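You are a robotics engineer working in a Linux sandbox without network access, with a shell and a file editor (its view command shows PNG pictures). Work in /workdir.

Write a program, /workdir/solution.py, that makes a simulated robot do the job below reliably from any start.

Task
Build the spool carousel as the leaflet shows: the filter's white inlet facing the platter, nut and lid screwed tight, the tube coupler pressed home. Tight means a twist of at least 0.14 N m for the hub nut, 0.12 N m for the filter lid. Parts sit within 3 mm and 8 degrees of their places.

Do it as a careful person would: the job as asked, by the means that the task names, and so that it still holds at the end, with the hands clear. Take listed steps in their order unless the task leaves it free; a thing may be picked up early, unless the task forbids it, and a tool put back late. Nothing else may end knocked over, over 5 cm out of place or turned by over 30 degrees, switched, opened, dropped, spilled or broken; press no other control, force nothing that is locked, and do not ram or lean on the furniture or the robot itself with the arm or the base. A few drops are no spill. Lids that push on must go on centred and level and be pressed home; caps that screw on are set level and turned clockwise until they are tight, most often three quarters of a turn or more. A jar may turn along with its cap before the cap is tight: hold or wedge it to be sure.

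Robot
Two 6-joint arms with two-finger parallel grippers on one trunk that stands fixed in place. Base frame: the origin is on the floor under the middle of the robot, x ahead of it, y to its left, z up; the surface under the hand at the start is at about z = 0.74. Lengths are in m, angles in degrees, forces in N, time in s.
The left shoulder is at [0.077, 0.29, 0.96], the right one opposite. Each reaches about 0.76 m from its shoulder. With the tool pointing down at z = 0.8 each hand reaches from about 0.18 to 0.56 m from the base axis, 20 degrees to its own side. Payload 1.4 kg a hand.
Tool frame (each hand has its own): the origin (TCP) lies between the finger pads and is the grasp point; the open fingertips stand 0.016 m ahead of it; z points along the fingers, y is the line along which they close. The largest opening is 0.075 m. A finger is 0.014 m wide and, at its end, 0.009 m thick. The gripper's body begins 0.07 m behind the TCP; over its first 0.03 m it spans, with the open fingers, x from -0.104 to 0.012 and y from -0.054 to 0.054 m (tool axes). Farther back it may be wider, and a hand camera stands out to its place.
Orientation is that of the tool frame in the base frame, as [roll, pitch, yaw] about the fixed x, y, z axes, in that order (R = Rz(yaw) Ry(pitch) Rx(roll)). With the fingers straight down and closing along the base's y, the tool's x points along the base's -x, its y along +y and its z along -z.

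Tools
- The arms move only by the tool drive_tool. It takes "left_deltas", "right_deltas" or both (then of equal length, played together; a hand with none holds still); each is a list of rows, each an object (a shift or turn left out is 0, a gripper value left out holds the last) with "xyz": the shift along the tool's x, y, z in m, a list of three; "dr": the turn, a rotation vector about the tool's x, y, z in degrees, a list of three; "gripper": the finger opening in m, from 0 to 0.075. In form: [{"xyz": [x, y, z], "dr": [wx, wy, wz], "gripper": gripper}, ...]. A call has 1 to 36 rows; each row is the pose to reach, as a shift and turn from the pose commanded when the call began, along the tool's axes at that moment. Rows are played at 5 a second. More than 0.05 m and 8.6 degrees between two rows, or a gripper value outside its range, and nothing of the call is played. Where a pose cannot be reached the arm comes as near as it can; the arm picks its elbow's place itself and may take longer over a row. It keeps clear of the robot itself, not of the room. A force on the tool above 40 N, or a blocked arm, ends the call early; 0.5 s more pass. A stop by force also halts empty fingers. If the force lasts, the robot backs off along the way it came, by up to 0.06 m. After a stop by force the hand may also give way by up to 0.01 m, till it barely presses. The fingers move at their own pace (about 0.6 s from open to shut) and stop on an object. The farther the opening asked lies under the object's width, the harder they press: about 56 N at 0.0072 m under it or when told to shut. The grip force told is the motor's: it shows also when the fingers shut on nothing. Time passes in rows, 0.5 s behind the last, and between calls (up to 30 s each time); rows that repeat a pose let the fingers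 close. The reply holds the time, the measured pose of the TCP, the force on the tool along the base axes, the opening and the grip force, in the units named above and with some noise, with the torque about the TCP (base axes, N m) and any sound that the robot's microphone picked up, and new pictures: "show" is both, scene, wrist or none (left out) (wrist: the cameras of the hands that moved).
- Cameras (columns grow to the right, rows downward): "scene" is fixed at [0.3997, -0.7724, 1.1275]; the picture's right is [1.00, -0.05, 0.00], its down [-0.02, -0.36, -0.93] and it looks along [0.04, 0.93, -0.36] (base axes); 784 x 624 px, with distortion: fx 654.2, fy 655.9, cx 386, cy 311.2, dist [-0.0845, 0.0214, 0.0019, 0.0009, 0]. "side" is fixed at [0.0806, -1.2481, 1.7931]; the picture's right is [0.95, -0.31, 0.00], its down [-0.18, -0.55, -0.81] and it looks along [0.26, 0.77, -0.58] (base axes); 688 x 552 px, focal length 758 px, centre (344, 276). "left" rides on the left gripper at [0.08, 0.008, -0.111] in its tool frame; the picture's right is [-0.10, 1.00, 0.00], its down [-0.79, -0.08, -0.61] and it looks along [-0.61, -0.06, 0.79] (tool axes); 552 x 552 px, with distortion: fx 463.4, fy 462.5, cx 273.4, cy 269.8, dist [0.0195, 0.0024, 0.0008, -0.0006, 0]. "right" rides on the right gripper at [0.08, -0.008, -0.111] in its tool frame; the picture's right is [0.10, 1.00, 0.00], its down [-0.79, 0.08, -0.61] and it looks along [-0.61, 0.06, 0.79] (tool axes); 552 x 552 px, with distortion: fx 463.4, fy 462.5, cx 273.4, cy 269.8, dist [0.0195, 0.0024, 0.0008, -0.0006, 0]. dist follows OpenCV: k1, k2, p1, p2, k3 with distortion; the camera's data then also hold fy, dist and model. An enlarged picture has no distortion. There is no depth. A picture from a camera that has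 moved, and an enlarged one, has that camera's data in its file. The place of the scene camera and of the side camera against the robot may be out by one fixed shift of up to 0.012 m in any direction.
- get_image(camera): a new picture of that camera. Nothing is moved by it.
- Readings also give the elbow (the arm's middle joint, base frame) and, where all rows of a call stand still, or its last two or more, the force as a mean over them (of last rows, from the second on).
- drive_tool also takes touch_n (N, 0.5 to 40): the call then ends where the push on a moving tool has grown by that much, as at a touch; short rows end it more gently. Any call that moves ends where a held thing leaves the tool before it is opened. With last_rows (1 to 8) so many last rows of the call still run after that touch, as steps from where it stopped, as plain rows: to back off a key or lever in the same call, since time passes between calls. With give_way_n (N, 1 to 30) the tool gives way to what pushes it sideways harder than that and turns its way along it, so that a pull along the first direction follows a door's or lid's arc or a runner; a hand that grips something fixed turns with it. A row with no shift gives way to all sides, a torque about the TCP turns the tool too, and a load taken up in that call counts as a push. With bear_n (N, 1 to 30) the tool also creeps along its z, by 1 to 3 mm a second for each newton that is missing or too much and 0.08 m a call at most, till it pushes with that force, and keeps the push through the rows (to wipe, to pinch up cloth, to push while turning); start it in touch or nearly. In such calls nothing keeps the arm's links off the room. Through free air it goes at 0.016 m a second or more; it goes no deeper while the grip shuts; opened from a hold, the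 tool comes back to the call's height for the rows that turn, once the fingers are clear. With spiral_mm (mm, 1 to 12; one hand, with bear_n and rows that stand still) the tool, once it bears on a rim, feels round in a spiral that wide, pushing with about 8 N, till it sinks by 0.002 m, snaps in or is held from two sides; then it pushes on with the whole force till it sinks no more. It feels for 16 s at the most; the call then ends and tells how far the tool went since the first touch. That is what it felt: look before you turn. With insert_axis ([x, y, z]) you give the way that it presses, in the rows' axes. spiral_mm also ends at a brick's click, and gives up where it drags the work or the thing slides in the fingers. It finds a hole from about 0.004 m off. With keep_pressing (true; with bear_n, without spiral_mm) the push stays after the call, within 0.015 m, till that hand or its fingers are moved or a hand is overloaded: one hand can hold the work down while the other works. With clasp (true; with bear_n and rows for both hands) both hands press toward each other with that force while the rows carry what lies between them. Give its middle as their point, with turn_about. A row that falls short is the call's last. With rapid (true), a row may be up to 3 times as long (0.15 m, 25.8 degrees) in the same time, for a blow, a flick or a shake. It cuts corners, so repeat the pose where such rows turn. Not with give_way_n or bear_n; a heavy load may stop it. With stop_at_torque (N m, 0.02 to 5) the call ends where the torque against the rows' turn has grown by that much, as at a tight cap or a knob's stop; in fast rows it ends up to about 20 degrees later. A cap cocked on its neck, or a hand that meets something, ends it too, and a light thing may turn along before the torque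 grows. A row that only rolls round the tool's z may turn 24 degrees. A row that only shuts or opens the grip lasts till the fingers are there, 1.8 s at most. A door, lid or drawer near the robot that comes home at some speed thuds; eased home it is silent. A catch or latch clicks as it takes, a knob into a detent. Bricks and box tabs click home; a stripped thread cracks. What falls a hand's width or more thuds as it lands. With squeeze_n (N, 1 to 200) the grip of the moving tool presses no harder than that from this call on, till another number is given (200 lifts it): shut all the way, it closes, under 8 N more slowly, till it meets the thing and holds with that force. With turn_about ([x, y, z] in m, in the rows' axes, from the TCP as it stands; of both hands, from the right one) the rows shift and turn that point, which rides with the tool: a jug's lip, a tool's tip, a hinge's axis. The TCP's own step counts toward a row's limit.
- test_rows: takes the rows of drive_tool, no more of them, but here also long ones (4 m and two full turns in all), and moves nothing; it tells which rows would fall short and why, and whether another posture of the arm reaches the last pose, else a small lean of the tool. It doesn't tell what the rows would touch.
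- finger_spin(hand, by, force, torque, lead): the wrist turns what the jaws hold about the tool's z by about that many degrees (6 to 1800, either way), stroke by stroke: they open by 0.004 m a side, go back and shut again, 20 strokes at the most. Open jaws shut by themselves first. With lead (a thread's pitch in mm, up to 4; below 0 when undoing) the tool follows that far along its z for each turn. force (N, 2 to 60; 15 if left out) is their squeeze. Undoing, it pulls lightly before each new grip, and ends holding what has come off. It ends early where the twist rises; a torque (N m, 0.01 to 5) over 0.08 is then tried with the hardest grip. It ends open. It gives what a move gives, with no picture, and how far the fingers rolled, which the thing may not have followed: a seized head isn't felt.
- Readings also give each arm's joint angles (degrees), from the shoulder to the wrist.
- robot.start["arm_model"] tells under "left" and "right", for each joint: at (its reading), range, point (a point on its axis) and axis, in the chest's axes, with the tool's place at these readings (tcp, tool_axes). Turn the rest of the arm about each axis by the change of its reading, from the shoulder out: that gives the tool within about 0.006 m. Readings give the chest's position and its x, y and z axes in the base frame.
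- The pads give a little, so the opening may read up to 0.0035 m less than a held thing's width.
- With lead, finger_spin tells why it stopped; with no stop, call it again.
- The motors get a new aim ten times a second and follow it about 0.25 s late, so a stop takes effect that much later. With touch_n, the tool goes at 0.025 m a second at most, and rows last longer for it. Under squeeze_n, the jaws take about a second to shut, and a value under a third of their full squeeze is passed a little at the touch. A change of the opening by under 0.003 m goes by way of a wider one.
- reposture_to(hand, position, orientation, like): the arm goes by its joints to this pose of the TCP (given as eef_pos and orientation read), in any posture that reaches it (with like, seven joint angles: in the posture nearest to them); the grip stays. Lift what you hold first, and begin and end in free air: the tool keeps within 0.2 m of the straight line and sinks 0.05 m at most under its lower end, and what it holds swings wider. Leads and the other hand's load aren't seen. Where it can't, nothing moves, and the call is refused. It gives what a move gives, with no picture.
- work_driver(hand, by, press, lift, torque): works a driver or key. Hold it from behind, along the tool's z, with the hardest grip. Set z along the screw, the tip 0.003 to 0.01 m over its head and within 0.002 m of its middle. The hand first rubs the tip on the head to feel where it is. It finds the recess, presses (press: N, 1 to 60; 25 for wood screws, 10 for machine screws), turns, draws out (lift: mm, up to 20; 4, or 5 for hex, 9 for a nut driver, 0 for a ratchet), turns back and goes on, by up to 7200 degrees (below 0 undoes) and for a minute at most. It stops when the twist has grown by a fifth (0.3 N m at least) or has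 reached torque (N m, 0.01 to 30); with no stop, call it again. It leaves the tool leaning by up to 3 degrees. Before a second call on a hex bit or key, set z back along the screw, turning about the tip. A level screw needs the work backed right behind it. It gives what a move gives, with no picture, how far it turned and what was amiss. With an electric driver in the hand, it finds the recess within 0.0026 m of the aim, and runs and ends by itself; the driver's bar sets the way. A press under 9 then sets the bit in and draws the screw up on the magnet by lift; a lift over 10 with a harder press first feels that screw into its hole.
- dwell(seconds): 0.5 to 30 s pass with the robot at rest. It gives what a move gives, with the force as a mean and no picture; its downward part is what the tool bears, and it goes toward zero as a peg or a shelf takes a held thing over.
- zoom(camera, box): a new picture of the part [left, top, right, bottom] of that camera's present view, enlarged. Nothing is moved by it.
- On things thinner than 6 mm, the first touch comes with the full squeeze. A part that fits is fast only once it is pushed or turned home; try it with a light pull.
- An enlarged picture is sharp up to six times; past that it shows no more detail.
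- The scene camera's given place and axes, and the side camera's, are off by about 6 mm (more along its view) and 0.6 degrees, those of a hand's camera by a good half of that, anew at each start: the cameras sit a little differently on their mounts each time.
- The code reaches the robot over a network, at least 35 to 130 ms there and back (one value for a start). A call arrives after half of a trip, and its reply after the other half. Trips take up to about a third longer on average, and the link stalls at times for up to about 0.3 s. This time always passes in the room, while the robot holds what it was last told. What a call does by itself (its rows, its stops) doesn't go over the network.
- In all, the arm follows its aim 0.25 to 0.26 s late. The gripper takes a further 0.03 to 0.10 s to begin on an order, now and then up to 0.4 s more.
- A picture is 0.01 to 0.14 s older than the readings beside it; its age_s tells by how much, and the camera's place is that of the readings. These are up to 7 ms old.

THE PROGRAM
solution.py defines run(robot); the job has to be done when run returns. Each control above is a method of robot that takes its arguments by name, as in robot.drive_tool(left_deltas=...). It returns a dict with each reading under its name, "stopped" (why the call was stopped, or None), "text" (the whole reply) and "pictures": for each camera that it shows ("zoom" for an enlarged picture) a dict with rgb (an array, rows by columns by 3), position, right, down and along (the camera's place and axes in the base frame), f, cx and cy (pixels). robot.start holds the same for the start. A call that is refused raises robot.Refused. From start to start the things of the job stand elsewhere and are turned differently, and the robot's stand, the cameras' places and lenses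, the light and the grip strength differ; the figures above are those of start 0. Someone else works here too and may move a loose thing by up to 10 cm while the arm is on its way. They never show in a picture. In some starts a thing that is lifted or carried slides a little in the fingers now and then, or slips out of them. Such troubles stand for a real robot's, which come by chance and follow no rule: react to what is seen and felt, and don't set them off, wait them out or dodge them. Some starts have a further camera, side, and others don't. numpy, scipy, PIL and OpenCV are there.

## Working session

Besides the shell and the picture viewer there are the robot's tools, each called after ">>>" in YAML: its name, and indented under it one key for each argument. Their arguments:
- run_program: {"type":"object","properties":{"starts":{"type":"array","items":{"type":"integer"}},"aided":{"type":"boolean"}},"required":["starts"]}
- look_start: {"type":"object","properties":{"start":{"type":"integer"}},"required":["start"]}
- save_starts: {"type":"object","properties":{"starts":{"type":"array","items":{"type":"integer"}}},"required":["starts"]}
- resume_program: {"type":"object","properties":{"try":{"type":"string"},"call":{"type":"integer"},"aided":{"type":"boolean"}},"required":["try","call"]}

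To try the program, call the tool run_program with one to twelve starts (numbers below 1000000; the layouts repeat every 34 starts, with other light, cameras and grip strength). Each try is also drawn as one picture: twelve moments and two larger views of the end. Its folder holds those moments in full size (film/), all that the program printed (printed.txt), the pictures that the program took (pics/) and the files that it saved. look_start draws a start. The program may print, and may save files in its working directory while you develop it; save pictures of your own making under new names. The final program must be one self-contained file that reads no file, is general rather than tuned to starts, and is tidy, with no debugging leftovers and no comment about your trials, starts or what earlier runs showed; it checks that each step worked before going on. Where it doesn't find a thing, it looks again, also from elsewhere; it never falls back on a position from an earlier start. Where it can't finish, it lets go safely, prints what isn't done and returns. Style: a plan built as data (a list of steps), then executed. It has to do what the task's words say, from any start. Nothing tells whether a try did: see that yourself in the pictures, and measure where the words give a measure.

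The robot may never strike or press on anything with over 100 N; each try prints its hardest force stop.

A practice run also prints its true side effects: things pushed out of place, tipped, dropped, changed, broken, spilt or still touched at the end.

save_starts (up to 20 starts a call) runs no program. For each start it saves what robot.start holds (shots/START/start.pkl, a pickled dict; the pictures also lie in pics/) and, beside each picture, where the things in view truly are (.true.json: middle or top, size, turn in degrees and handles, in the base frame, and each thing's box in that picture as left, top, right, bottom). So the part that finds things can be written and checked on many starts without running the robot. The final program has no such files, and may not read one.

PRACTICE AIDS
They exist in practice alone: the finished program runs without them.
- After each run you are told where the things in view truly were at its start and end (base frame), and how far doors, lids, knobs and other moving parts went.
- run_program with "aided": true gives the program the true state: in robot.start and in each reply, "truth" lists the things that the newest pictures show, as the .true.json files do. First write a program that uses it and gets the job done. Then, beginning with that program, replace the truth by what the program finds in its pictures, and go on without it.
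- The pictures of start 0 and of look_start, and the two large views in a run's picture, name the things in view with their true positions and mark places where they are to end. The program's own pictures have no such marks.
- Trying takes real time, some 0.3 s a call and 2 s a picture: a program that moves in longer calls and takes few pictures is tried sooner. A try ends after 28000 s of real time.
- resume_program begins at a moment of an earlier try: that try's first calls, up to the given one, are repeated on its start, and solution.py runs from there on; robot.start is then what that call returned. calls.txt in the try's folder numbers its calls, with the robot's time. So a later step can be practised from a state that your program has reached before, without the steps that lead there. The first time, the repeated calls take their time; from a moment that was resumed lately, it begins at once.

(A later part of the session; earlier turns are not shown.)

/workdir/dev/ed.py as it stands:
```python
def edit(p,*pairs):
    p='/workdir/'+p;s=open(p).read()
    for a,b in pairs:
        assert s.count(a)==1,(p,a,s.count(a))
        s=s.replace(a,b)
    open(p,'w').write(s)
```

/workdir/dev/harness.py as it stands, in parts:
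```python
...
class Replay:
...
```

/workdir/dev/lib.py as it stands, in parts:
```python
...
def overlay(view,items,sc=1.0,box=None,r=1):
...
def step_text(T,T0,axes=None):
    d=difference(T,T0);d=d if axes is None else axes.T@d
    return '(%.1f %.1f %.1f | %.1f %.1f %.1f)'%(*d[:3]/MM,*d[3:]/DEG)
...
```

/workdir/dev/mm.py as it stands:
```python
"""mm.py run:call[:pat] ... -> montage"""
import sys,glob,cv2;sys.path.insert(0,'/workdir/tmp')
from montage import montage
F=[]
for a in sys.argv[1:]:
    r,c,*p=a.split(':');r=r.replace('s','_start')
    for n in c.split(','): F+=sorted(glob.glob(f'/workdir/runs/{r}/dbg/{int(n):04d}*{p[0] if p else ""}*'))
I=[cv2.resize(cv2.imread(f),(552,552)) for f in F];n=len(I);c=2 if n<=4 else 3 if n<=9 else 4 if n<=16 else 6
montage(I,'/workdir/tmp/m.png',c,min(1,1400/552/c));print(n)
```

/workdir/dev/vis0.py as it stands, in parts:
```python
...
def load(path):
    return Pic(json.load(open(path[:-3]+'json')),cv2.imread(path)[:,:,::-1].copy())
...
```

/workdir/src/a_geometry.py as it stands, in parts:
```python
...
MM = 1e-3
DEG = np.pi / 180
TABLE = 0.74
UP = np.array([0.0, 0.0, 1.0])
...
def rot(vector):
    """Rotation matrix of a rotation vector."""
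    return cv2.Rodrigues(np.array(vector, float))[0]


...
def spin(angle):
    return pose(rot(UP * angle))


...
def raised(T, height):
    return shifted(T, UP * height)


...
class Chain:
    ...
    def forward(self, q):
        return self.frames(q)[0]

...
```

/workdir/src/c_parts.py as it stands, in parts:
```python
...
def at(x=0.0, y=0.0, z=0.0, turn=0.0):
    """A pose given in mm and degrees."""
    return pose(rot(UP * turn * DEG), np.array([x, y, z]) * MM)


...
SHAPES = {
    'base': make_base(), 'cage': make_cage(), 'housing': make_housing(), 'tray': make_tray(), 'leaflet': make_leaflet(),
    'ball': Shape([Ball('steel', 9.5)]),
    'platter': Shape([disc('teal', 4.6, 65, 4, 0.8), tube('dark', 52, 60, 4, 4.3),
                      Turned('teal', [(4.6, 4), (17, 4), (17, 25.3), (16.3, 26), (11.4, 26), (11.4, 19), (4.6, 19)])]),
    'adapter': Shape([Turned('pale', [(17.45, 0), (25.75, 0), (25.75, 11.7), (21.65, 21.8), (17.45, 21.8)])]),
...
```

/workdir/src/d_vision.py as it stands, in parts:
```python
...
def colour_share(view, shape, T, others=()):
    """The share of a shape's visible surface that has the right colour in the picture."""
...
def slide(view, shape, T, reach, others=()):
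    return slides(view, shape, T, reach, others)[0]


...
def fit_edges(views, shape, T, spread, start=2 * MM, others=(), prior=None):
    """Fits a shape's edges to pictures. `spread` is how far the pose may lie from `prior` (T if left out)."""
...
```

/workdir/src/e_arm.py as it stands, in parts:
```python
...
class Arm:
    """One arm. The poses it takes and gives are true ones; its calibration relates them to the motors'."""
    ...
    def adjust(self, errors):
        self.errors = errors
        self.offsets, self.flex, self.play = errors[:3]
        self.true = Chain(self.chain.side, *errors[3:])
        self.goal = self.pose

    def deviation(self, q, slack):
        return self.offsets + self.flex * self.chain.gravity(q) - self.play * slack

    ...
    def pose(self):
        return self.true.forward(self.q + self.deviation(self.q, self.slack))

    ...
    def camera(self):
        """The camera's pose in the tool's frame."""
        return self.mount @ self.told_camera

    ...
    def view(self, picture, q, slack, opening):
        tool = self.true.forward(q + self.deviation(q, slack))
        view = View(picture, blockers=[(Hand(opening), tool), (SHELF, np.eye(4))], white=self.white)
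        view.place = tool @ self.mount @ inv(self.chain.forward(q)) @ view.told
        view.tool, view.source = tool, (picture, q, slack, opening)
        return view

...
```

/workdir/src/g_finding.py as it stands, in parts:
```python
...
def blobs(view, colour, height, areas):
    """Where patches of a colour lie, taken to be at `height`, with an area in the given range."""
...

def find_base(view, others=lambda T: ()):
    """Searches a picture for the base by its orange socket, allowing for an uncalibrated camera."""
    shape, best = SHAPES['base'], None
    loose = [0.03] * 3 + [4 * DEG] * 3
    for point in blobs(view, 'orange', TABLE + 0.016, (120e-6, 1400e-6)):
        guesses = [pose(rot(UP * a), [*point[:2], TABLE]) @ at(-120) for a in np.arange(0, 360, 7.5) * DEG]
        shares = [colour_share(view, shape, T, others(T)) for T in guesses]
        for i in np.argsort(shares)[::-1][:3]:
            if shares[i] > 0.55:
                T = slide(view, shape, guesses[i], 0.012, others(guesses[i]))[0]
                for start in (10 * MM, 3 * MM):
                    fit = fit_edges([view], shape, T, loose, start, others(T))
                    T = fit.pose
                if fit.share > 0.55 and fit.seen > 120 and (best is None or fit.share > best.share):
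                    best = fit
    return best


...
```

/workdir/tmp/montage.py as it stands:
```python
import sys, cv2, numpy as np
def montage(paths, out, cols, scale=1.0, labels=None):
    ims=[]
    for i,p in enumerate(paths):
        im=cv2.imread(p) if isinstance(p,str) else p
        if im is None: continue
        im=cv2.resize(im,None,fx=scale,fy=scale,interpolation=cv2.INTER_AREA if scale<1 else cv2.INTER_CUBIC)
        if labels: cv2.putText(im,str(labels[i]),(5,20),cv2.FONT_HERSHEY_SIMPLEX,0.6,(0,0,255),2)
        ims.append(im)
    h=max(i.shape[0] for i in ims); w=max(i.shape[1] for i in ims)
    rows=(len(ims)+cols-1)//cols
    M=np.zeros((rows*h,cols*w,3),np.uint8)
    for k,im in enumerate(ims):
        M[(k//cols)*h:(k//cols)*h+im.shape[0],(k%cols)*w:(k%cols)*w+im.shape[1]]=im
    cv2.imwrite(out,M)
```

```bash
cd /workdir; for s in 11 8; do sed -n '/STEP washer/,/STEP nut/p' runs/027_start$s/log.txt | cut -c1-110 | grep -v -E 'base|close|grasp'; done
```

```text
[268] STEP washer t 533.8
[268] washer left 4.91 at 565 70 769 yaw 85 pitch -20 
[270]   measure washer 0.97 0.99 53 (-0.6 -0.2 0.8 | 0.1 -0.1 1.3)
[273]   measure washer 0.91 0.99 54 (0.3 2.6 -0.3 | -0.1 -0.0 -0.5)
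[274]   down [ 0.11 -0.23 -1.79] q3 54
[275]   shut 18.9 26.2 [ 0.61 -0.38 -1.28]
[276]   put 1.38 at 339 -26 842 yaw -126 pitch -20
[279]   held 0.86 54 (-0.0 1.0 0.3 | -0.1 0.4 0.0)
[282]   settled [-0.   -0.47 20.8 ]
[284]   held 0.89 54 (0.0 0.8 -0.1 | -0.3 -0.5 -0.1)
[284]   before [-1.14 -1.   20.1 ] q3 73
[285]   sunk to 10: [-0.97  0.86 12.51] [-2.1  1.7  2.1] 
[285]   MISS
[288]   held 0.87 53 (-0.2 0.4 0.8 | -0.1 -0.9 0.0)
[291]   settled [ 0.15  0.83 19.82]
[293]   held 0.94 52 (-0.0 0.5 -0.2 | 0.1 0.2 -0.1)
[293]   before [ 0.13  0.36 20.  ] q3 73
[294]   sunk to 10: [-0.15  1.42 14.6 ] [-0.9 -2.1  4.7] 
[294]   MISS
[297]   held 0.94 53 (0.1 -0.1 -0.8 | 0.0 0.8 -0.0)
[298]   settled [ 0.14  0.85 20.06]
[300]   held 0.94 53 (-0.1 -0.0 0.5 | -0.1 -1.3 -0.1)
[300]   before [ 0.02  0.87 21.61] q3 73
[301]   sunk to 10: [ 1.77 -2.23 15.2 ] [-2.8  4.8  1.8] 
[301]   MISS
[304]   held 0.92 53 (0.4 -0.0 0.1 | 0.3 -0.0 -0.0)
[306]   settled [-0.28 -0.23 20.85]
[308]   held 0.98 51 (-0.4 -1.1 -0.3 | 0.2 -0.7 0.0)
[308]   before [-1.01  0.59 21.3 ] q3 72
[309]   sunk to 10: [-0.74  0.29  9.85] [-1.9  3.2  0.4] 
[310]   sunk to 8: [-0.    0.27  9.22] [ 2.1 -4.9  2. ] 
[313]   measure washer 0.93 0.95 53 (0.2 -0.4 0.7 | 1.6 -0.6 0.1)
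[314] STEP nut t 595.7
[397] STEP washer t 785.1
[397] washer left 4.49 at 592 190 769 yaw -128 pitch -15 
[399]   measure washer 0.94 0.98 54 (-0.0 -0.3 -0.4 | 0.0 -0.1 -0.7)
[402]   measure washer 0.96 0.89 52 (-0.8 -0.3 -0.5 | 0.0 -0.1 -0.7)
[406]   down [0.24 0.5  0.76] q3 56
[407]   shut 18.9 21.4 [0.16 0.55 1.37]
[408]   put 0.48 at 382 181 843 yaw -60 pitch -15
[410]   held 0.85 53 (1.0 1.2 -1.0 | 0.0 1.8 0.0)
[411]   settled [ 0.27 -0.15 21.59]
[413]   held 0.88 52 (0.6 1.3 -0.3 | 0.2 -0.3 0.2)
[413]   before [-0.01  0.29 21.85] q3 89
[414]   sunk to 10: [-0.22  0.74 16.22] [-2.9  2.6  3. ] 
[414]   MISS
[417]   held 0.87 52 (-0.1 -0.0 0.2 | 0.6 -1.2 0.3)
[418]   settled [ 0.52  0.08 20.83]
[420]   held 0.84 52 (0.5 -0.1 -0.7 | -0.3 0.5 0.2)
[420]   before [ 0.88 -0.33 20.33] q3 85
[421]   sunk to 10: [ 0.   -0.28 12.95] [ 2.7 -2.   0.5] 
[421]   MISS
[424]   held 0.82 52 (-0.3 0.3 0.1 | 0.3 0.0 0.0)
[426]   settled [-0.44  0.72 19.69]
[428]   held 0.84 52 (-0.5 0.2 -0.1 | -0.1 -0.6 0.0)
[428]   before [ 0.32 -0.26 19.1 ] q3 87
[429]   sunk to 10: [-0.69 -0.38  9.86] [0.2 0.5 1.1] 
[430]   sunk to 6: [-0.98 -0.06  5.77] [-0.1 -0.8  1.9] 
[433]   measure washer 0.90 0.96 51 (-0.2 -0.8 0.2 | 1.3 1.6 -0.3)
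[434] STEP nut t 833.2
```

```bash
cd /workdir; sed -n '/STEP lid/,$p' runs/027_start8/log.txt | cut -c1-130 | grep -v -E ' base| close|turn ' | head -70; cat /tmp/p1.txt /tmp/p2.txt
```

```text
[723] STEP lid t 1332.4
[723] lid right 1.08 at 456 -202 760 yaw 15 pitch 10 
[726]   measure lid 0.41 0.99 79 (-0.6 0.2 0.2 | -0.0 0.1 3.0)
[726]   grasp 1.09 at 463 -202 760 yaw 16 pitch 10
[729]   measure lid 0.54 0.99 80 (1.8 -0.4 0.3 | -0.0 -0.2 0.2)
[729]   grasp 1.09 at 465 -203 760 yaw 16 pitch 10
[734]   down [-1.46 -0.3   1.2 ] q3 91
[735]   shut 34.2 20.2 [-0.74 -1.35  1.23]
[736]   put 0.84 at 340 68 893 yaw -261 pitch 9
[738]   held 0.62 72 (-1.8 1.4 0.7 | -0.3 -3.8 -1.5)
[738]   slid 0.94 72 (-4.0 1.6 3.0 | -0.3 -0.8 -0.9)
[738]   measure housing 0.96 0.98 85 (-0.5 -0.5 -0.0 | -0.5 0.0 0.3)
[743]   settled [0.56 0.21 3.  ]
[745]   held 0.94 73 (0.3 -0.2 -0.4 | 0.0 -0.5 -0.3)
[745]   measure housing 0.95 0.97 53 (0.9 -0.1 -0.1 | -0.3 0.2 -1.8)
[745]   before [-0.03  0.49  3.75] q3 57
[746]   sunk to -2: [0.76 0.81 2.79] [-1.  -1.4  8.5] 
[747]   bear 6 [1.34 1.24 2.63]
[748]   bear 3 [1.15 0.66 2.87]
[748]   range (np.int64(65), np.int64(-160)) [ 54.81  50.65  56.85  69.16  82.69 -46.55]
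[760]   back [ -0.72  -1.56 -12.53]
[761]   shut 40.3
[763] TROUBLE the fingers did not get hold of the lid again
[768]   measure lid 0.35 0.98 43 (-0.0 -0.7 -0.0 | -0.0 -0.1 -1.4)
[768]   grasp 0.51 at 344 57 846 yaw -76 pitch -3
[771]   measure lid 0.33 0.98 45 (-0.8 0.2 0.0 | 0.0 0.0 1.1)
[771]   grasp 0.49 at 343 57 846 yaw -75 pitch -3
[772]   down [ 0.03  0.57 -0.31] q3 86
[773]   shut 18.9 1.3 [ 0.48 -1.51 -0.62]
[775] TROUBLE the left arm was stopped: stopped in row 1 (left hand): the held thing left the tool; the commanded pose is now the 
[777] lid right 1.59 at 344 56 846 yaw -255 pitch 8 
[780]   measure lid 0.25 0.38 41 (2.1 11.9 0.1 | 0.0 -0.2 -5.2)
[837] TROUBLE the lid was not where it had been seen
[896] TROUBLE the lid is not to be seen
[955] TROUBLE the lid is not to be seen
[1014] TROUBLE the lid is not to be seen
[1073] TROUBLE the lid is not to be seen
[1132] TROUBLE the lid is not to be seen
[1133] END real 3004
027_start8 ended 1132 the lid is not to be seen
027_start8 50
027_start11 34
027_start12 34
```

```bash
cd /workdir; python3 dev/mm.py 027s8:726,745,768,771,780; grep -E '^\[(749|75[0-9]|76[0-9]|77[0-9])\]' runs/027_start8/log.txt | cut -c1-220 | grep -v measure; sed -n '770,777p' runs/027_start8/calls.txt | cut -c1-300
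```

```text
7
[749]   turn 40 at -40 [1.58 1.32 2.38] [-0.3  0.3 10.4] [-0.02  0.    0.06] 
[750]   turn 80 at -80 [2.34 0.25 2.95] [4.2 5.  7.6] [ 0.05 -0.02  0.06] 
[751]   turn 120 at -120 [ 2.88 -0.48  2.72] [3.1 3.8 7.5] [ 0.04 -0.03  0.08] 
[752]   turn 160 at -160 [ 1.79 -1.1   2.55] [2.4 1.9 7.4] [-0.01 -0.06  0.07] 
[760]   back [ -0.72  -1.56 -12.53]
[761]   shut 40.3
[763] TROUBLE the fingers did not get hold of the lid again
[768]   grasp 0.51 at 344 57 846 yaw -76 pitch -3
[771]   grasp 0.49 at 343 57 846 yaw -75 pitch -3
[772]   down [ 0.03  0.57 -0.31] q3 86
[773]   shut 18.9 1.3 [ 0.48 -1.51 -0.62]
[777] lid right 1.59 at 344 56 846 yaw -255 pitch 8 
770 1427.1 s drive_tool
771 1427.1 s zoom
772 1428.9 s drive_tool
773 1430.7 s drive_tool
774 1431.5 s drive_tool
775 1432.3 s reposture_to
776 1433.8 s dwell
777 1435.8 s drive_tool
```

View /workdir/tmp/m.png

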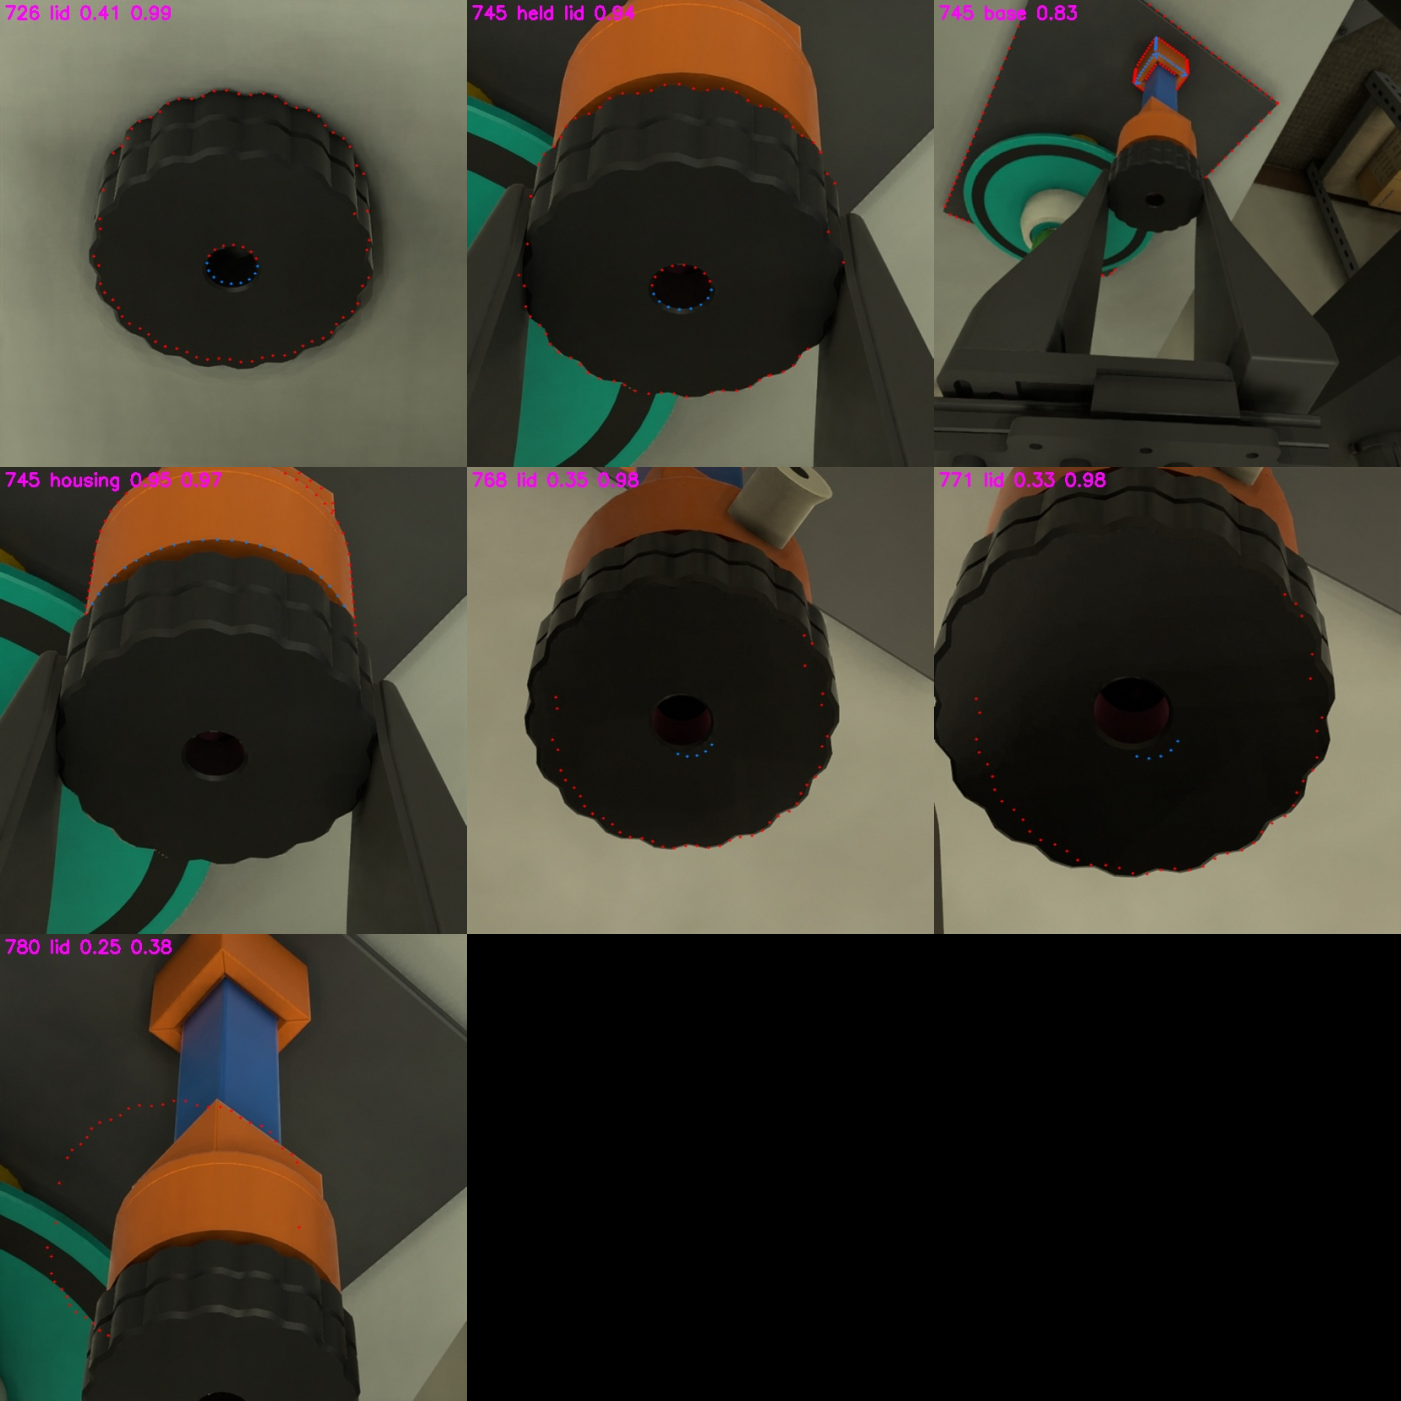

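```bash
cd /workdir; sleep 200; cat /tmp/p1.txt /tmp/p2.txt; cat > dev/an25.py <<'E'
from lib import *
for f in sorted(glob.glob('/workdir/runs/027_start*/prep.pkl')):
    o=pickle.load(open(f,'rb'));R=Replay(f.split('/')[-2]);A={h:Arm(R,h,s) for h,s in(('left',1),('right',-1))}
    for h,a in A.items():
        a.adjust(o['arms'][h][0]);s=''
        for n,k,q,sl,T,P,sh in o['loc'][1::2]:
            if n==h and sh>.8:
                W=a.true.forward(q+a.deviation(q,sl))@T
                s+=' %s(%.0f,%.0f)%+.1f'%(k[:3],P[0,3]*100,P[1,3]*100,(W[2,3]-P[2,3])/MM)
        print(f.split('/')[-2],h,'base',(o['things'][0][1][:2,3]*100).round(),s)
E
cd dev; python3 an25.py; grep -h calibration ../runs/027_start*/log.txt
```

```text
027_start8 ended 1132 the lid is not to be seen
027_start8 50
027_start7 34
027_start9 34
027_start10 34
027_start11 34
027_start12 34
027_start13 39
027_start14 ended 473 the ball was not where it had been seen
027_start14 12
027_start10 left base [31. 11.]  cag(30,37)+0.0 bal(37,21)-0.0 bal(31,-9)-1.8 bal(20,12)+0.1 bal(56,8)+0.0 pla(46,33)+0.0 bea(51,19)-0.5 was(51,14)+0.2 nut(24,-11)-0.1 pos(51,8)-1.2
027_start10 right base [31. 11.]  bal(36,-26)+0.0 bal(53,-13)-1.3 ada(31,-17)-0.0 hou(22,-17)-0.1 fel(37,-21)+0.0 lid(38,-7)-0.2 cou(39,-12)+0.1
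027_start11 left base [34. -2.]  cag(30,27)+1.0 bal(26,11)+0.0 bal(40,16)+0.1 bal(45,18)+0.2 bea(57,12)+0.9 was(56,7)+2.0 pos(56,1)-0.1
027_start11 right base [34. -2.]  bal(30,-14)+0.0 bal(38,-14)-0.0 bal(49,-18)-0.1 ada(23,-18)+0.0 nut(43,-19)-0.9 hou(50,-29)-0.2 fel(39,-24)+0.1 lid(23,-28)+0.1 cou(47,-37)+0.3
027_start12 left base [28.  4.]  cag(31,26)+0.0 pla(49,33)-0.1 bea(52,10)-0.6 was(52,4)-6.4 cou(39,9)-1.3
027_start12 right base [28.  4.]  bal(37,-18)-0.0 bal(26,-19)+0.1 bal(52,-14)-0.1 ada(26,-25)+0.0 nut(23,-39)+0.1 pos(52,-2)-1.2 hou(45,-22)-0.1 fel(41,-31)-0.0 lid(35,-23)-0.1
027_start13 left base [37.  5.]  cag(35,41)-0.1 bal(53,21)-0.5 bal(53,12)-0.4 bea(58,21)-1.1 was(58,15)-1.3 pos(38,30)-2.5 hou(42,-11)-1.0 fel(29,-9)-0.4 cou(30,-10)-0.7
027_start13 right base [37.  5.]  bal(38,-19)-0.0 ada(35,-9)-0.0 nut(45,-6)-0.8 lid(52,-14)-0.3 cou(30,-30)+0.6
027_start14 left base [34. 11.]  cag(37,42)+0.1 bal(33,-12)-0.2 bal(55,-4)-2.1
027_start14 right base [34. 11.]  bal(54,-15)-1.1 bal(57,-9)-1.4
027_start7 left base [30.  7.]  cag(29,38)-0.0 bal(42,-1)-0.7 bal(58,14)-0.4 bal(57,8)-0.2 pla(48,33)+0.0 bea(51,16)-0.5 was(52,11)-0.8 pos(52,5)-1.1 fel(36,26)-0.0
027_start7 right base [30.  7.]  bal(36,-22)+0.1 bal(43,-22)+0.1 lid(42,-16)-0.2 cou(25,-19)+1.5
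027_start8 left base [38. 18.]  cag(33,44)-0.1 pos(60,13)-2.7 pla(59,44)-1.4 ada(31,-16)-2.0 bea(59,25)-1.7 was(59,19)-2.5 nut(46,4)-3.3 hou(35,-3)-2.6
027_start8 right base [38. 18.]  bal(59,-17)+5.1 bal(59,-17)+4.0 bal(57,-17)+4.1 nut(62,-5)+2.8 nut(62,-5)+1.6 fel(52,-18)+4.0 lid(47,-20)+3.1
027_start9 left base [34.  2.]  cag(30,22)-0.1 pla(48,28)-0.0 bea(53,10)-0.3 was(53,5)-0.2
027_start9 right base [34.  2.]  bal(32,-29)-0.2 bal(43,-30)-0.0 bal(24,-13)-0.2 bal(23,-6)-0.1 bal(60,-10)-0.7 ada(32,-22)+0.0 nut(24,-25)-1.2 pos(53,-1)-1.2 hou(40,-20)-0.1 fel(46,-20)-0.3 lid(57,-21)-0.7 cou(54,-28)+0.9
[29] right calibration [0.5 0.6 1.  0.6 0.9 0.9 0.5 1. ] [0.95 0.94 0.93 0.95 0.94 0.93 0.95 0.92]
[38] left calibration [0.4 0.3 0.5 0.4 0.6 0.6 0.2 0.4] [0.93 0.91 0.93 0.91 0.94 0.94 0.91 0.92]
[29] right calibration [0.9 0.8 0.5 0.6 0.5 0.6 1.  0.7] [0.92 0.93 0.87 0.9  0.92 0.95 0.91 0.95]
[38] left calibration [561.9   0.4   0.6   0.5   0.8   0.5] [0.6  0.95 0.85 0.92 0.89 0.93]
[29] right calibration [0.4 0.2 0.7 0.8 1.3 0.7 0.8 0.8] [0.92 0.91 0.96 0.93 0.94 0.93 0.93 0.94]
[38] left calibration [0.5 0.6 0.7 0.3 0.7 0.4 0.5 0.9] [0.91 0.86 0.93 0.9  0.89 0.91 0.93 0.9 ]
[29] right calibration [0.7 0.6 0.7 0.2 0.8 0.7 0.5 0.6] [0.75 0.92 0.9  0.91 0.91 0.89 0.91 0.93]
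[38] left calibration [4.  1.1 0.5 1.1 0.6 0.6 0.9 0.6] [0.67 0.91 0.9  0.87 0.89 0.87 0.92 0.93]
[29] right calibration [7.3 1.1 0.7 0.3 0.4 0.8 0.9 0.6] [0.62 0.95 0.92 0.94 0.93 0.96 0.92 0.94]
[38] left calibration [0.5 0.9 0.6 0.6 0.8 0.6 0.5 0.6] [0.9  0.83 0.91 0.89 0.86 0.92 0.92 0.92]
[29] right calibration [0.3 1.  0.8 0.5 1.2 1.1 1.3 0.7] [0.91 0.9  0.9  0.81 0.9  0.86 0.88 0.83]
[38] left calibration [0.6 0.7 0.7 0.9 0.5 0.9 0.7 0.5] [0.88 0.85 0.89 0.89 0.86 0.89 0.92 0.89]
[29] right calibration [ 83.5 131.3 181.8] [0.69 0.65 0.67]
[37] right calibration [1.  1.6 1.4 3.1 1.6 0.6 0.7] [0.77 0.63 1.   0.79 0.82 0.87 0.86]
[46] left calibration [7.  0.7 0.4 0.5 0.7 0.3 0.4 0.3] [0.65 0.76 0.92 0.85 0.91 0.9  0.94 0.89]
[29] right calibration [0.4 0.3 0.8 0.4 1.3 0.5 0.7 0.4] [0.95 0.94 0.92 0.94 0.95 0.93 0.94 0.86]
[38] left calibration [0.4 0.9 0.4 0.5 0.6 1.1 0.6 0.8] [0.88 0.87 0.95 0.89 0.87 0.92 0.9  0.92]
```

```bash
cd /workdir; cat > dev/an26.py <<'E'
from lib import *
def unpack(s): return (dict(s[0],rgb=cv2.imdecode(s[0]['rgb'],1)),*s[1:])
shape=SHAPES['base'];loose=[0.03]*3+[4*DEG]*3
for f in sorted(glob.glob('/workdir/runs/027_start*/prep.pkl'))[int(sys.argv[1])::2]:
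    o=pickle.load(open(f,'rb'));R=Replay(f.split('/')[-2]);A={h:Arm(R,h,s) for h,s in(('left',1),('right',-1))}
    for h,a in A.items():
        a.mount,a.white=o['arms'][h][1:];base=o['prior'][h];s=''
        for src in o['ring'][h][:4]:
            v=a.view(*unpack(src))
            f1=fit_edges([v],shape,slide(v,shape,base,0.025)[0],[0.02]*3+[2*DEG]*3,5*MM)
            f2=find_base(v);b=max([x for x in(f1,f2) if x],key=lambda x:x.share);sh=[]
            for st in (6,3,2):
                b=fit_edges([v],shape,b.pose,loose,st*MM);sh.append(b.share)
            s+=' | %.2f %.2f > %.2f %.2f %.2f'%(f1.share,f2.share if f2 else 0,*sh)
        print(f.split('/')[-2][4:],h[0],(a.adjust(o['arms'][h][0]) or a.offsets/DEG).round(1),s,flush=True)
E
cd dev; export OMP_NUM_THREADS=1; (python3 an26.py 0 > /tmp/a.txt & python3 an26.py 1 > /tmp/b.txt; wait); cat /tmp/a.txt /tmp/b.txt
```

```text
start10 l [ 0.8  0.5  0.4  0.7 -1.1  0.1]  | 0.93 0.93 > 0.93 0.93 0.93 | 0.91 0.00 > 0.91 0.91 0.91 | 0.93 0.93 > 0.93 0.93 0.93 | 0.91 0.00 > 0.91 0.92 0.91
start10 r [-0.  -0.5 -0.1  1.9  3.6  0.7]  | 0.95 0.95 > 0.96 0.95 0.96 | 0.92 0.94 > 0.94 0.94 0.94 | 0.60 0.00 > 0.93 0.93 0.93 | 0.20 0.00 > 0.21 0.25 0.25
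start12 l [ 0.2 -0.1 -0.8  2.1 -1.9 -1.2]  | 0.91 0.00 > 0.92 0.91 0.92 | 0.87 0.00 > 0.86 0.86 0.86 | 0.94 0.93 > 0.93 0.93 0.93 | 0.89 0.00 > 0.90 0.90 0.90
start12 r [-0.  -0.1  0.7  2.1  0.9  0.2]  | 0.92 0.92 > 0.92 0.92 0.92 | 0.91 0.00 > 0.91 0.91 0.91 | 0.84 0.96 > 0.96 0.96 0.96 | 0.93 0.00 > 0.93 0.93 0.92
start14 l [ 0.8  0.2 -0.2  0.7  1.1  0.1]  | 0.90 0.90 > 0.90 0.90 0.90 | 0.83 0.00 > 0.83 0.83 0.82 | 0.91 0.92 > 0.92 0.92 0.92 | 0.89 0.00 > 0.88 0.88 0.88
start14 r [-0.  -0.4 -0.1  1.5  1.2 -1.9]  | 0.62 0.00 > 0.64 0.68 0.95 | 0.58 0.95 > 0.95 0.94 0.94 | 0.58 0.00 > 0.92 0.92 0.92 | 0.52 0.65 > 0.94 0.94 0.94
start8 l [ 0.5 -0.2 -0.  -3.   2.  -3. ]  | 0.65 0.91 > 0.92 0.91 0.91 | 0.45 0.00 > 0.76 0.80 0.81 | 0.91 0.00 > 0.92 0.92 0.92 | 0.39 0.00 > 0.64 0.65 0.63
start8 r [ 0.1 -1.   0.6 -2.9  0.3  2.6]  | 0.35 0.69 > 0.68 0.69 0.68 | 0.12 0.00 > 0.12 0.12 0.16 | 0.00 0.00 > 0.00 0.00 0.00 | 0.00 0.00 > 0.00 0.00 0.00
start11 l [ 0.9 -0.1 -0.2  0.6  3.2 -2.4]  | 0.54 0.60 > 0.60 0.60 0.60 | 0.44 0.00 > 0.74 0.78 0.79 | 0.46 0.00 > 0.91 0.90 0.89 | 0.95 0.00 > 0.95 0.95 0.95
start11 r [ 0.   0.3 -0.5 -0.1 -0.3 -3. ]  | 0.92 0.92 > 0.92 0.92 0.91 | 0.93 0.00 > 0.94 0.94 0.93 | 0.87 0.57 > 0.87 0.86 0.87 | 0.90 0.89 > 0.90 0.90 0.89
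start13 l [-0.3  0.5 -0.9  0.6 -0.1  2.2]  | 0.67 0.88 > 0.88 0.88 0.87 | 0.60 0.72 > 0.71 0.71 0.71 | 0.91 0.00 > 0.90 0.90 0.90 | 0.53 0.87 > 0.87 0.87 0.87
start13 r [ 0.   0.   0.3 -4.3 -0.2 -0.8]  | 0.75 0.00 > 0.91 0.91 0.91 | 0.93 0.00 > 0.91 0.92 0.92 | 0.87 0.00 > 0.89 0.89 0.87 | 0.30 0.00 > 0.30 0.48 0.56
start7 l [-0.3 -0.7 -1.   4.4  0.1 -1.1]  | 0.88 0.68 > 0.88 0.87 0.88 | 0.84 0.00 > 0.85 0.83 0.83 | 0.89 0.89 > 0.89 0.89 0.89 | 0.72 0.00 > 0.90 0.89 0.89
start7 r [-0.  -0.6  0.1 -0.7 -2.3  0.4]  | 0.91 0.90 > 0.90 0.90 0.90 | 0.91 0.91 > 0.91 0.90 0.90 | 0.90 0.90 > 0.90 0.90 0.90 | 0.38 0.62 > 0.82 0.81 0.81
start9 l [-0.3 -1.  -0.6 -0.3 -1.2 -0.3]  | 0.88 0.88 > 0.88 0.88 0.88 | 0.87 0.00 > 0.87 0.87 0.87 | 0.95 0.00 > 0.95 0.95 0.95 | 0.88 0.89 > 0.89 0.89 0.89
start9 r [ 0.1  0.4 -0.9 -2.8  1.  -0.3]  | 0.95 0.95 > 0.95 0.95 0.95 | 0.94 0.94 > 0.94 0.94 0.94 | 0.92 0.92 > 0.92 0.92 0.92 | 0.53 0.94 > 0.94 0.94 0.94
```

```bash
cd /workdir/dev; cat > /tmp/e1.py <<'E'
from ed import edit
edit('src/g_finding.py',('''def find_base(view, others=lambda T: ()):
    """Searches a picture for the base by its orange socket, allowing for an uncalibrated camera."""
    shape, best = SHAPES['base'], None
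    loose = [0.03] * 3 + [4 * DEG] * 3
    for point in blobs(view, 'orange', TABLE + 0.016, (120e-6, 1400e-6)):
        guesses = [pose(rot(UP * a), [*point[:2], TABLE]) @ at(-120) for a in np.arange(0, 360, 7.5) * DEG]
        shares = [colour_share(view, shape, T, others(T)) for T in guesses]
        for i in np.argsort(shares)[::-1][:3]:
            if shares[i] > 0.55:
                T = slide(view, shape, guesses[i], 0.012, others(guesses[i]))[0]
                for start in (10 * MM, 3 * MM):
                    fit = fit_edges([view], shape, T, loose, start, others(T))
                    T = fit.pose
                if fit.share > 0.55 and fit.seen > 120 and (best is None or fit.share > best.share):
                    best = fit
    return best
''','''def fit_base(view, guesses, others=lambda T: ()):
    """Fits the base from some rough guesses, allowing for an uncalibrated camera. Gives the best fit if it is any good."""
    shape, best = SHAPES['base'], None
    for T in guesses:
        T = slide(view, shape, T, 0.025, others(T))[0]
        for start in (10, 6, 3):
            fit = fit_edges([view], shape, T, [0.02] * 3 + [3 * DEG] * 3, start * MM, others(T))
            T = fit.pose
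        if fit.seen > 120 and fit.share > (best.share if best else 0.55):
            best = fit
            if best.share > 0.85:
                break
    return best


def find_base(view, others=lambda T: ()):
    """Searches a picture for the base by its orange socket."""
    guesses = [pose(rot(UP * a), [*point[:2], TABLE]) @ at(-120)
               for point in blobs(view, 'orange', TABLE + 0.016, (120e-6, 1400e-6)) for a in np.arange(0, 360, 7.5) * DEG]
    shares = np.array([colour_share(view, SHAPES['base'], T, others(T)) for T in guesses])
    return fit_base(view, [guesses[i] for i in np.argsort(-shares)[:6] if shares[i] > 0.55], others)
'''))
E
python3 /tmp/e1.py 2>&1 || (cp /tmp/e1.py ./_e.py; python3 _e.py); cat > an26.py <<'E'
from lib import *
def unpack(s): return (dict(s[0],rgb=cv2.imdecode(s[0]['rgb'],1)),*s[1:])
shape=SHAPES['base'];I=[]
for f in sorted(glob.glob('/workdir/runs/027_start*/prep.pkl'))[int(sys.argv[1])::2]:
    o=pickle.load(open(f,'rb'));R=Replay(f.split('/')[-2]);A={h:Arm(R,h,s) for h,s in(('left',1),('right',-1))}
    for h,a in A.items():
        a.mount,a.white=o['arms'][h][1:];base=o['prior'][h];s='';t=time.time()
        for k,src in enumerate(o['ring'][h][:4]):
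            v=a.view(*unpack(src))
            b=fit_base(v,[raised(base,z)@spin(t*DEG) for z in(0,.02,-.02) for t in(0,-6,6,-12,12)])
            s+=' | %.2f'%(b.share if b else 0)
            if k==0 and b: s+=step_text(b.pose,base)
            if k==0 and (not b or b.share<.86): cv2.imwrite(f'/workdir/tmp/c_{f.split("/")[-2]}_{h}.png',overlay(v,[(shape,b.pose if b else base)]))
        print(f.split('/')[-2][4:],h[0],s,'%.1f'%(time.time()-t),flush=True)
E
rm -f ../tmp/c_*; export OMP_NUM_THREADS=1; (python3 an26.py 0 > /tmp/a.txt & python3 an26.py 1 > /tmp/b.txt; wait); cat /tmp/a.txt /tmp/b.txt; ls ../tmp/c_*
```

```text
Traceback (most recent call last):
  File "/tmp/e1.py", line 1, in <module>
    from ed import edit
ModuleNotFoundError: No module named 'ed'
start10 l  | 0.93(2.4 2.4 -1.6 | -0.3 -0.9 0.5) | 0.91 | 0.93 | 0.92 0.8
start10 r  | 0.95(-19.0 22.4 3.9 | 3.5 2.6 0.4) | 0.94 | 0.93 | 0.95 1.3
start12 l  | 0.92(10.1 -1.5 -1.0 | -0.1 -1.8 1.2) | 0.86 | 0.93 | 0.90 0.8
start12 r  | 0.92(-9.1 2.0 2.7 | 2.9 0.0 -0.2) | 0.91 | 0.96 | 0.93 0.8
start14 l  | 0.90(-1.9 -1.4 -3.9 | -1.3 0.8 0.8) | 0.83 | 0.92 | 0.88 2.6
start14 r  | 0.96(2.3 15.8 -1.3 | 1.8 1.1 -2.6) | 0.95 | 0.93 | 0.94 0.8
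start8 l  | 0.91(-26.8 7.2 -3.7 | -0.2 3.8 3.6) | 0.79 | 0.92 | 0.85 2.8
start8 r  | 0.92(15.8 -27.2 -11.3 | -2.2 2.8 -1.0) | 0.00 | 0.00 | 0.00 2.3
start11 l  | 0.84(-13.9 -3.9 -3.6 | -2.7 2.9 3.3) | 0.78 | 0.90 | 0.95 4.4
start11 r  | 0.92(-0.9 -2.6 -3.2 | -0.0 0.9 0.0) | 0.93 | 0.87 | 0.89 0.7
start13 l  | 0.88(-21.5 -4.2 -2.4 | -0.2 1.0 -2.6) | 0.91 | 0.90 | 0.87 0.8
start13 r  | 0.91(0.5 -16.8 -8.9 | -2.8 3.6 1.7) | 0.92 | 0.89 | 0.91 0.8
start7 l  | 0.88(-0.0 -22.2 -3.7 | -2.3 -1.7 0.7) | 0.84 | 0.89 | 0.89 2.7
start7 r  | 0.90(2.8 4.1 -5.4 | -2.1 -0.4 0.4) | 0.91 | 0.90 | 0.81 2.5
start9 l  | 0.88(-14.4 7.7 -3.7 | 1.7 0.4 -0.0) | 0.87 | 0.95 | 0.89 0.7
start9 r  | 0.95(4.7 0.0 -8.6 | -1.4 3.9 -0.0) | 0.94 | 0.92 | 0.94 0.7
../tmp/c_027_start11_left.png
```

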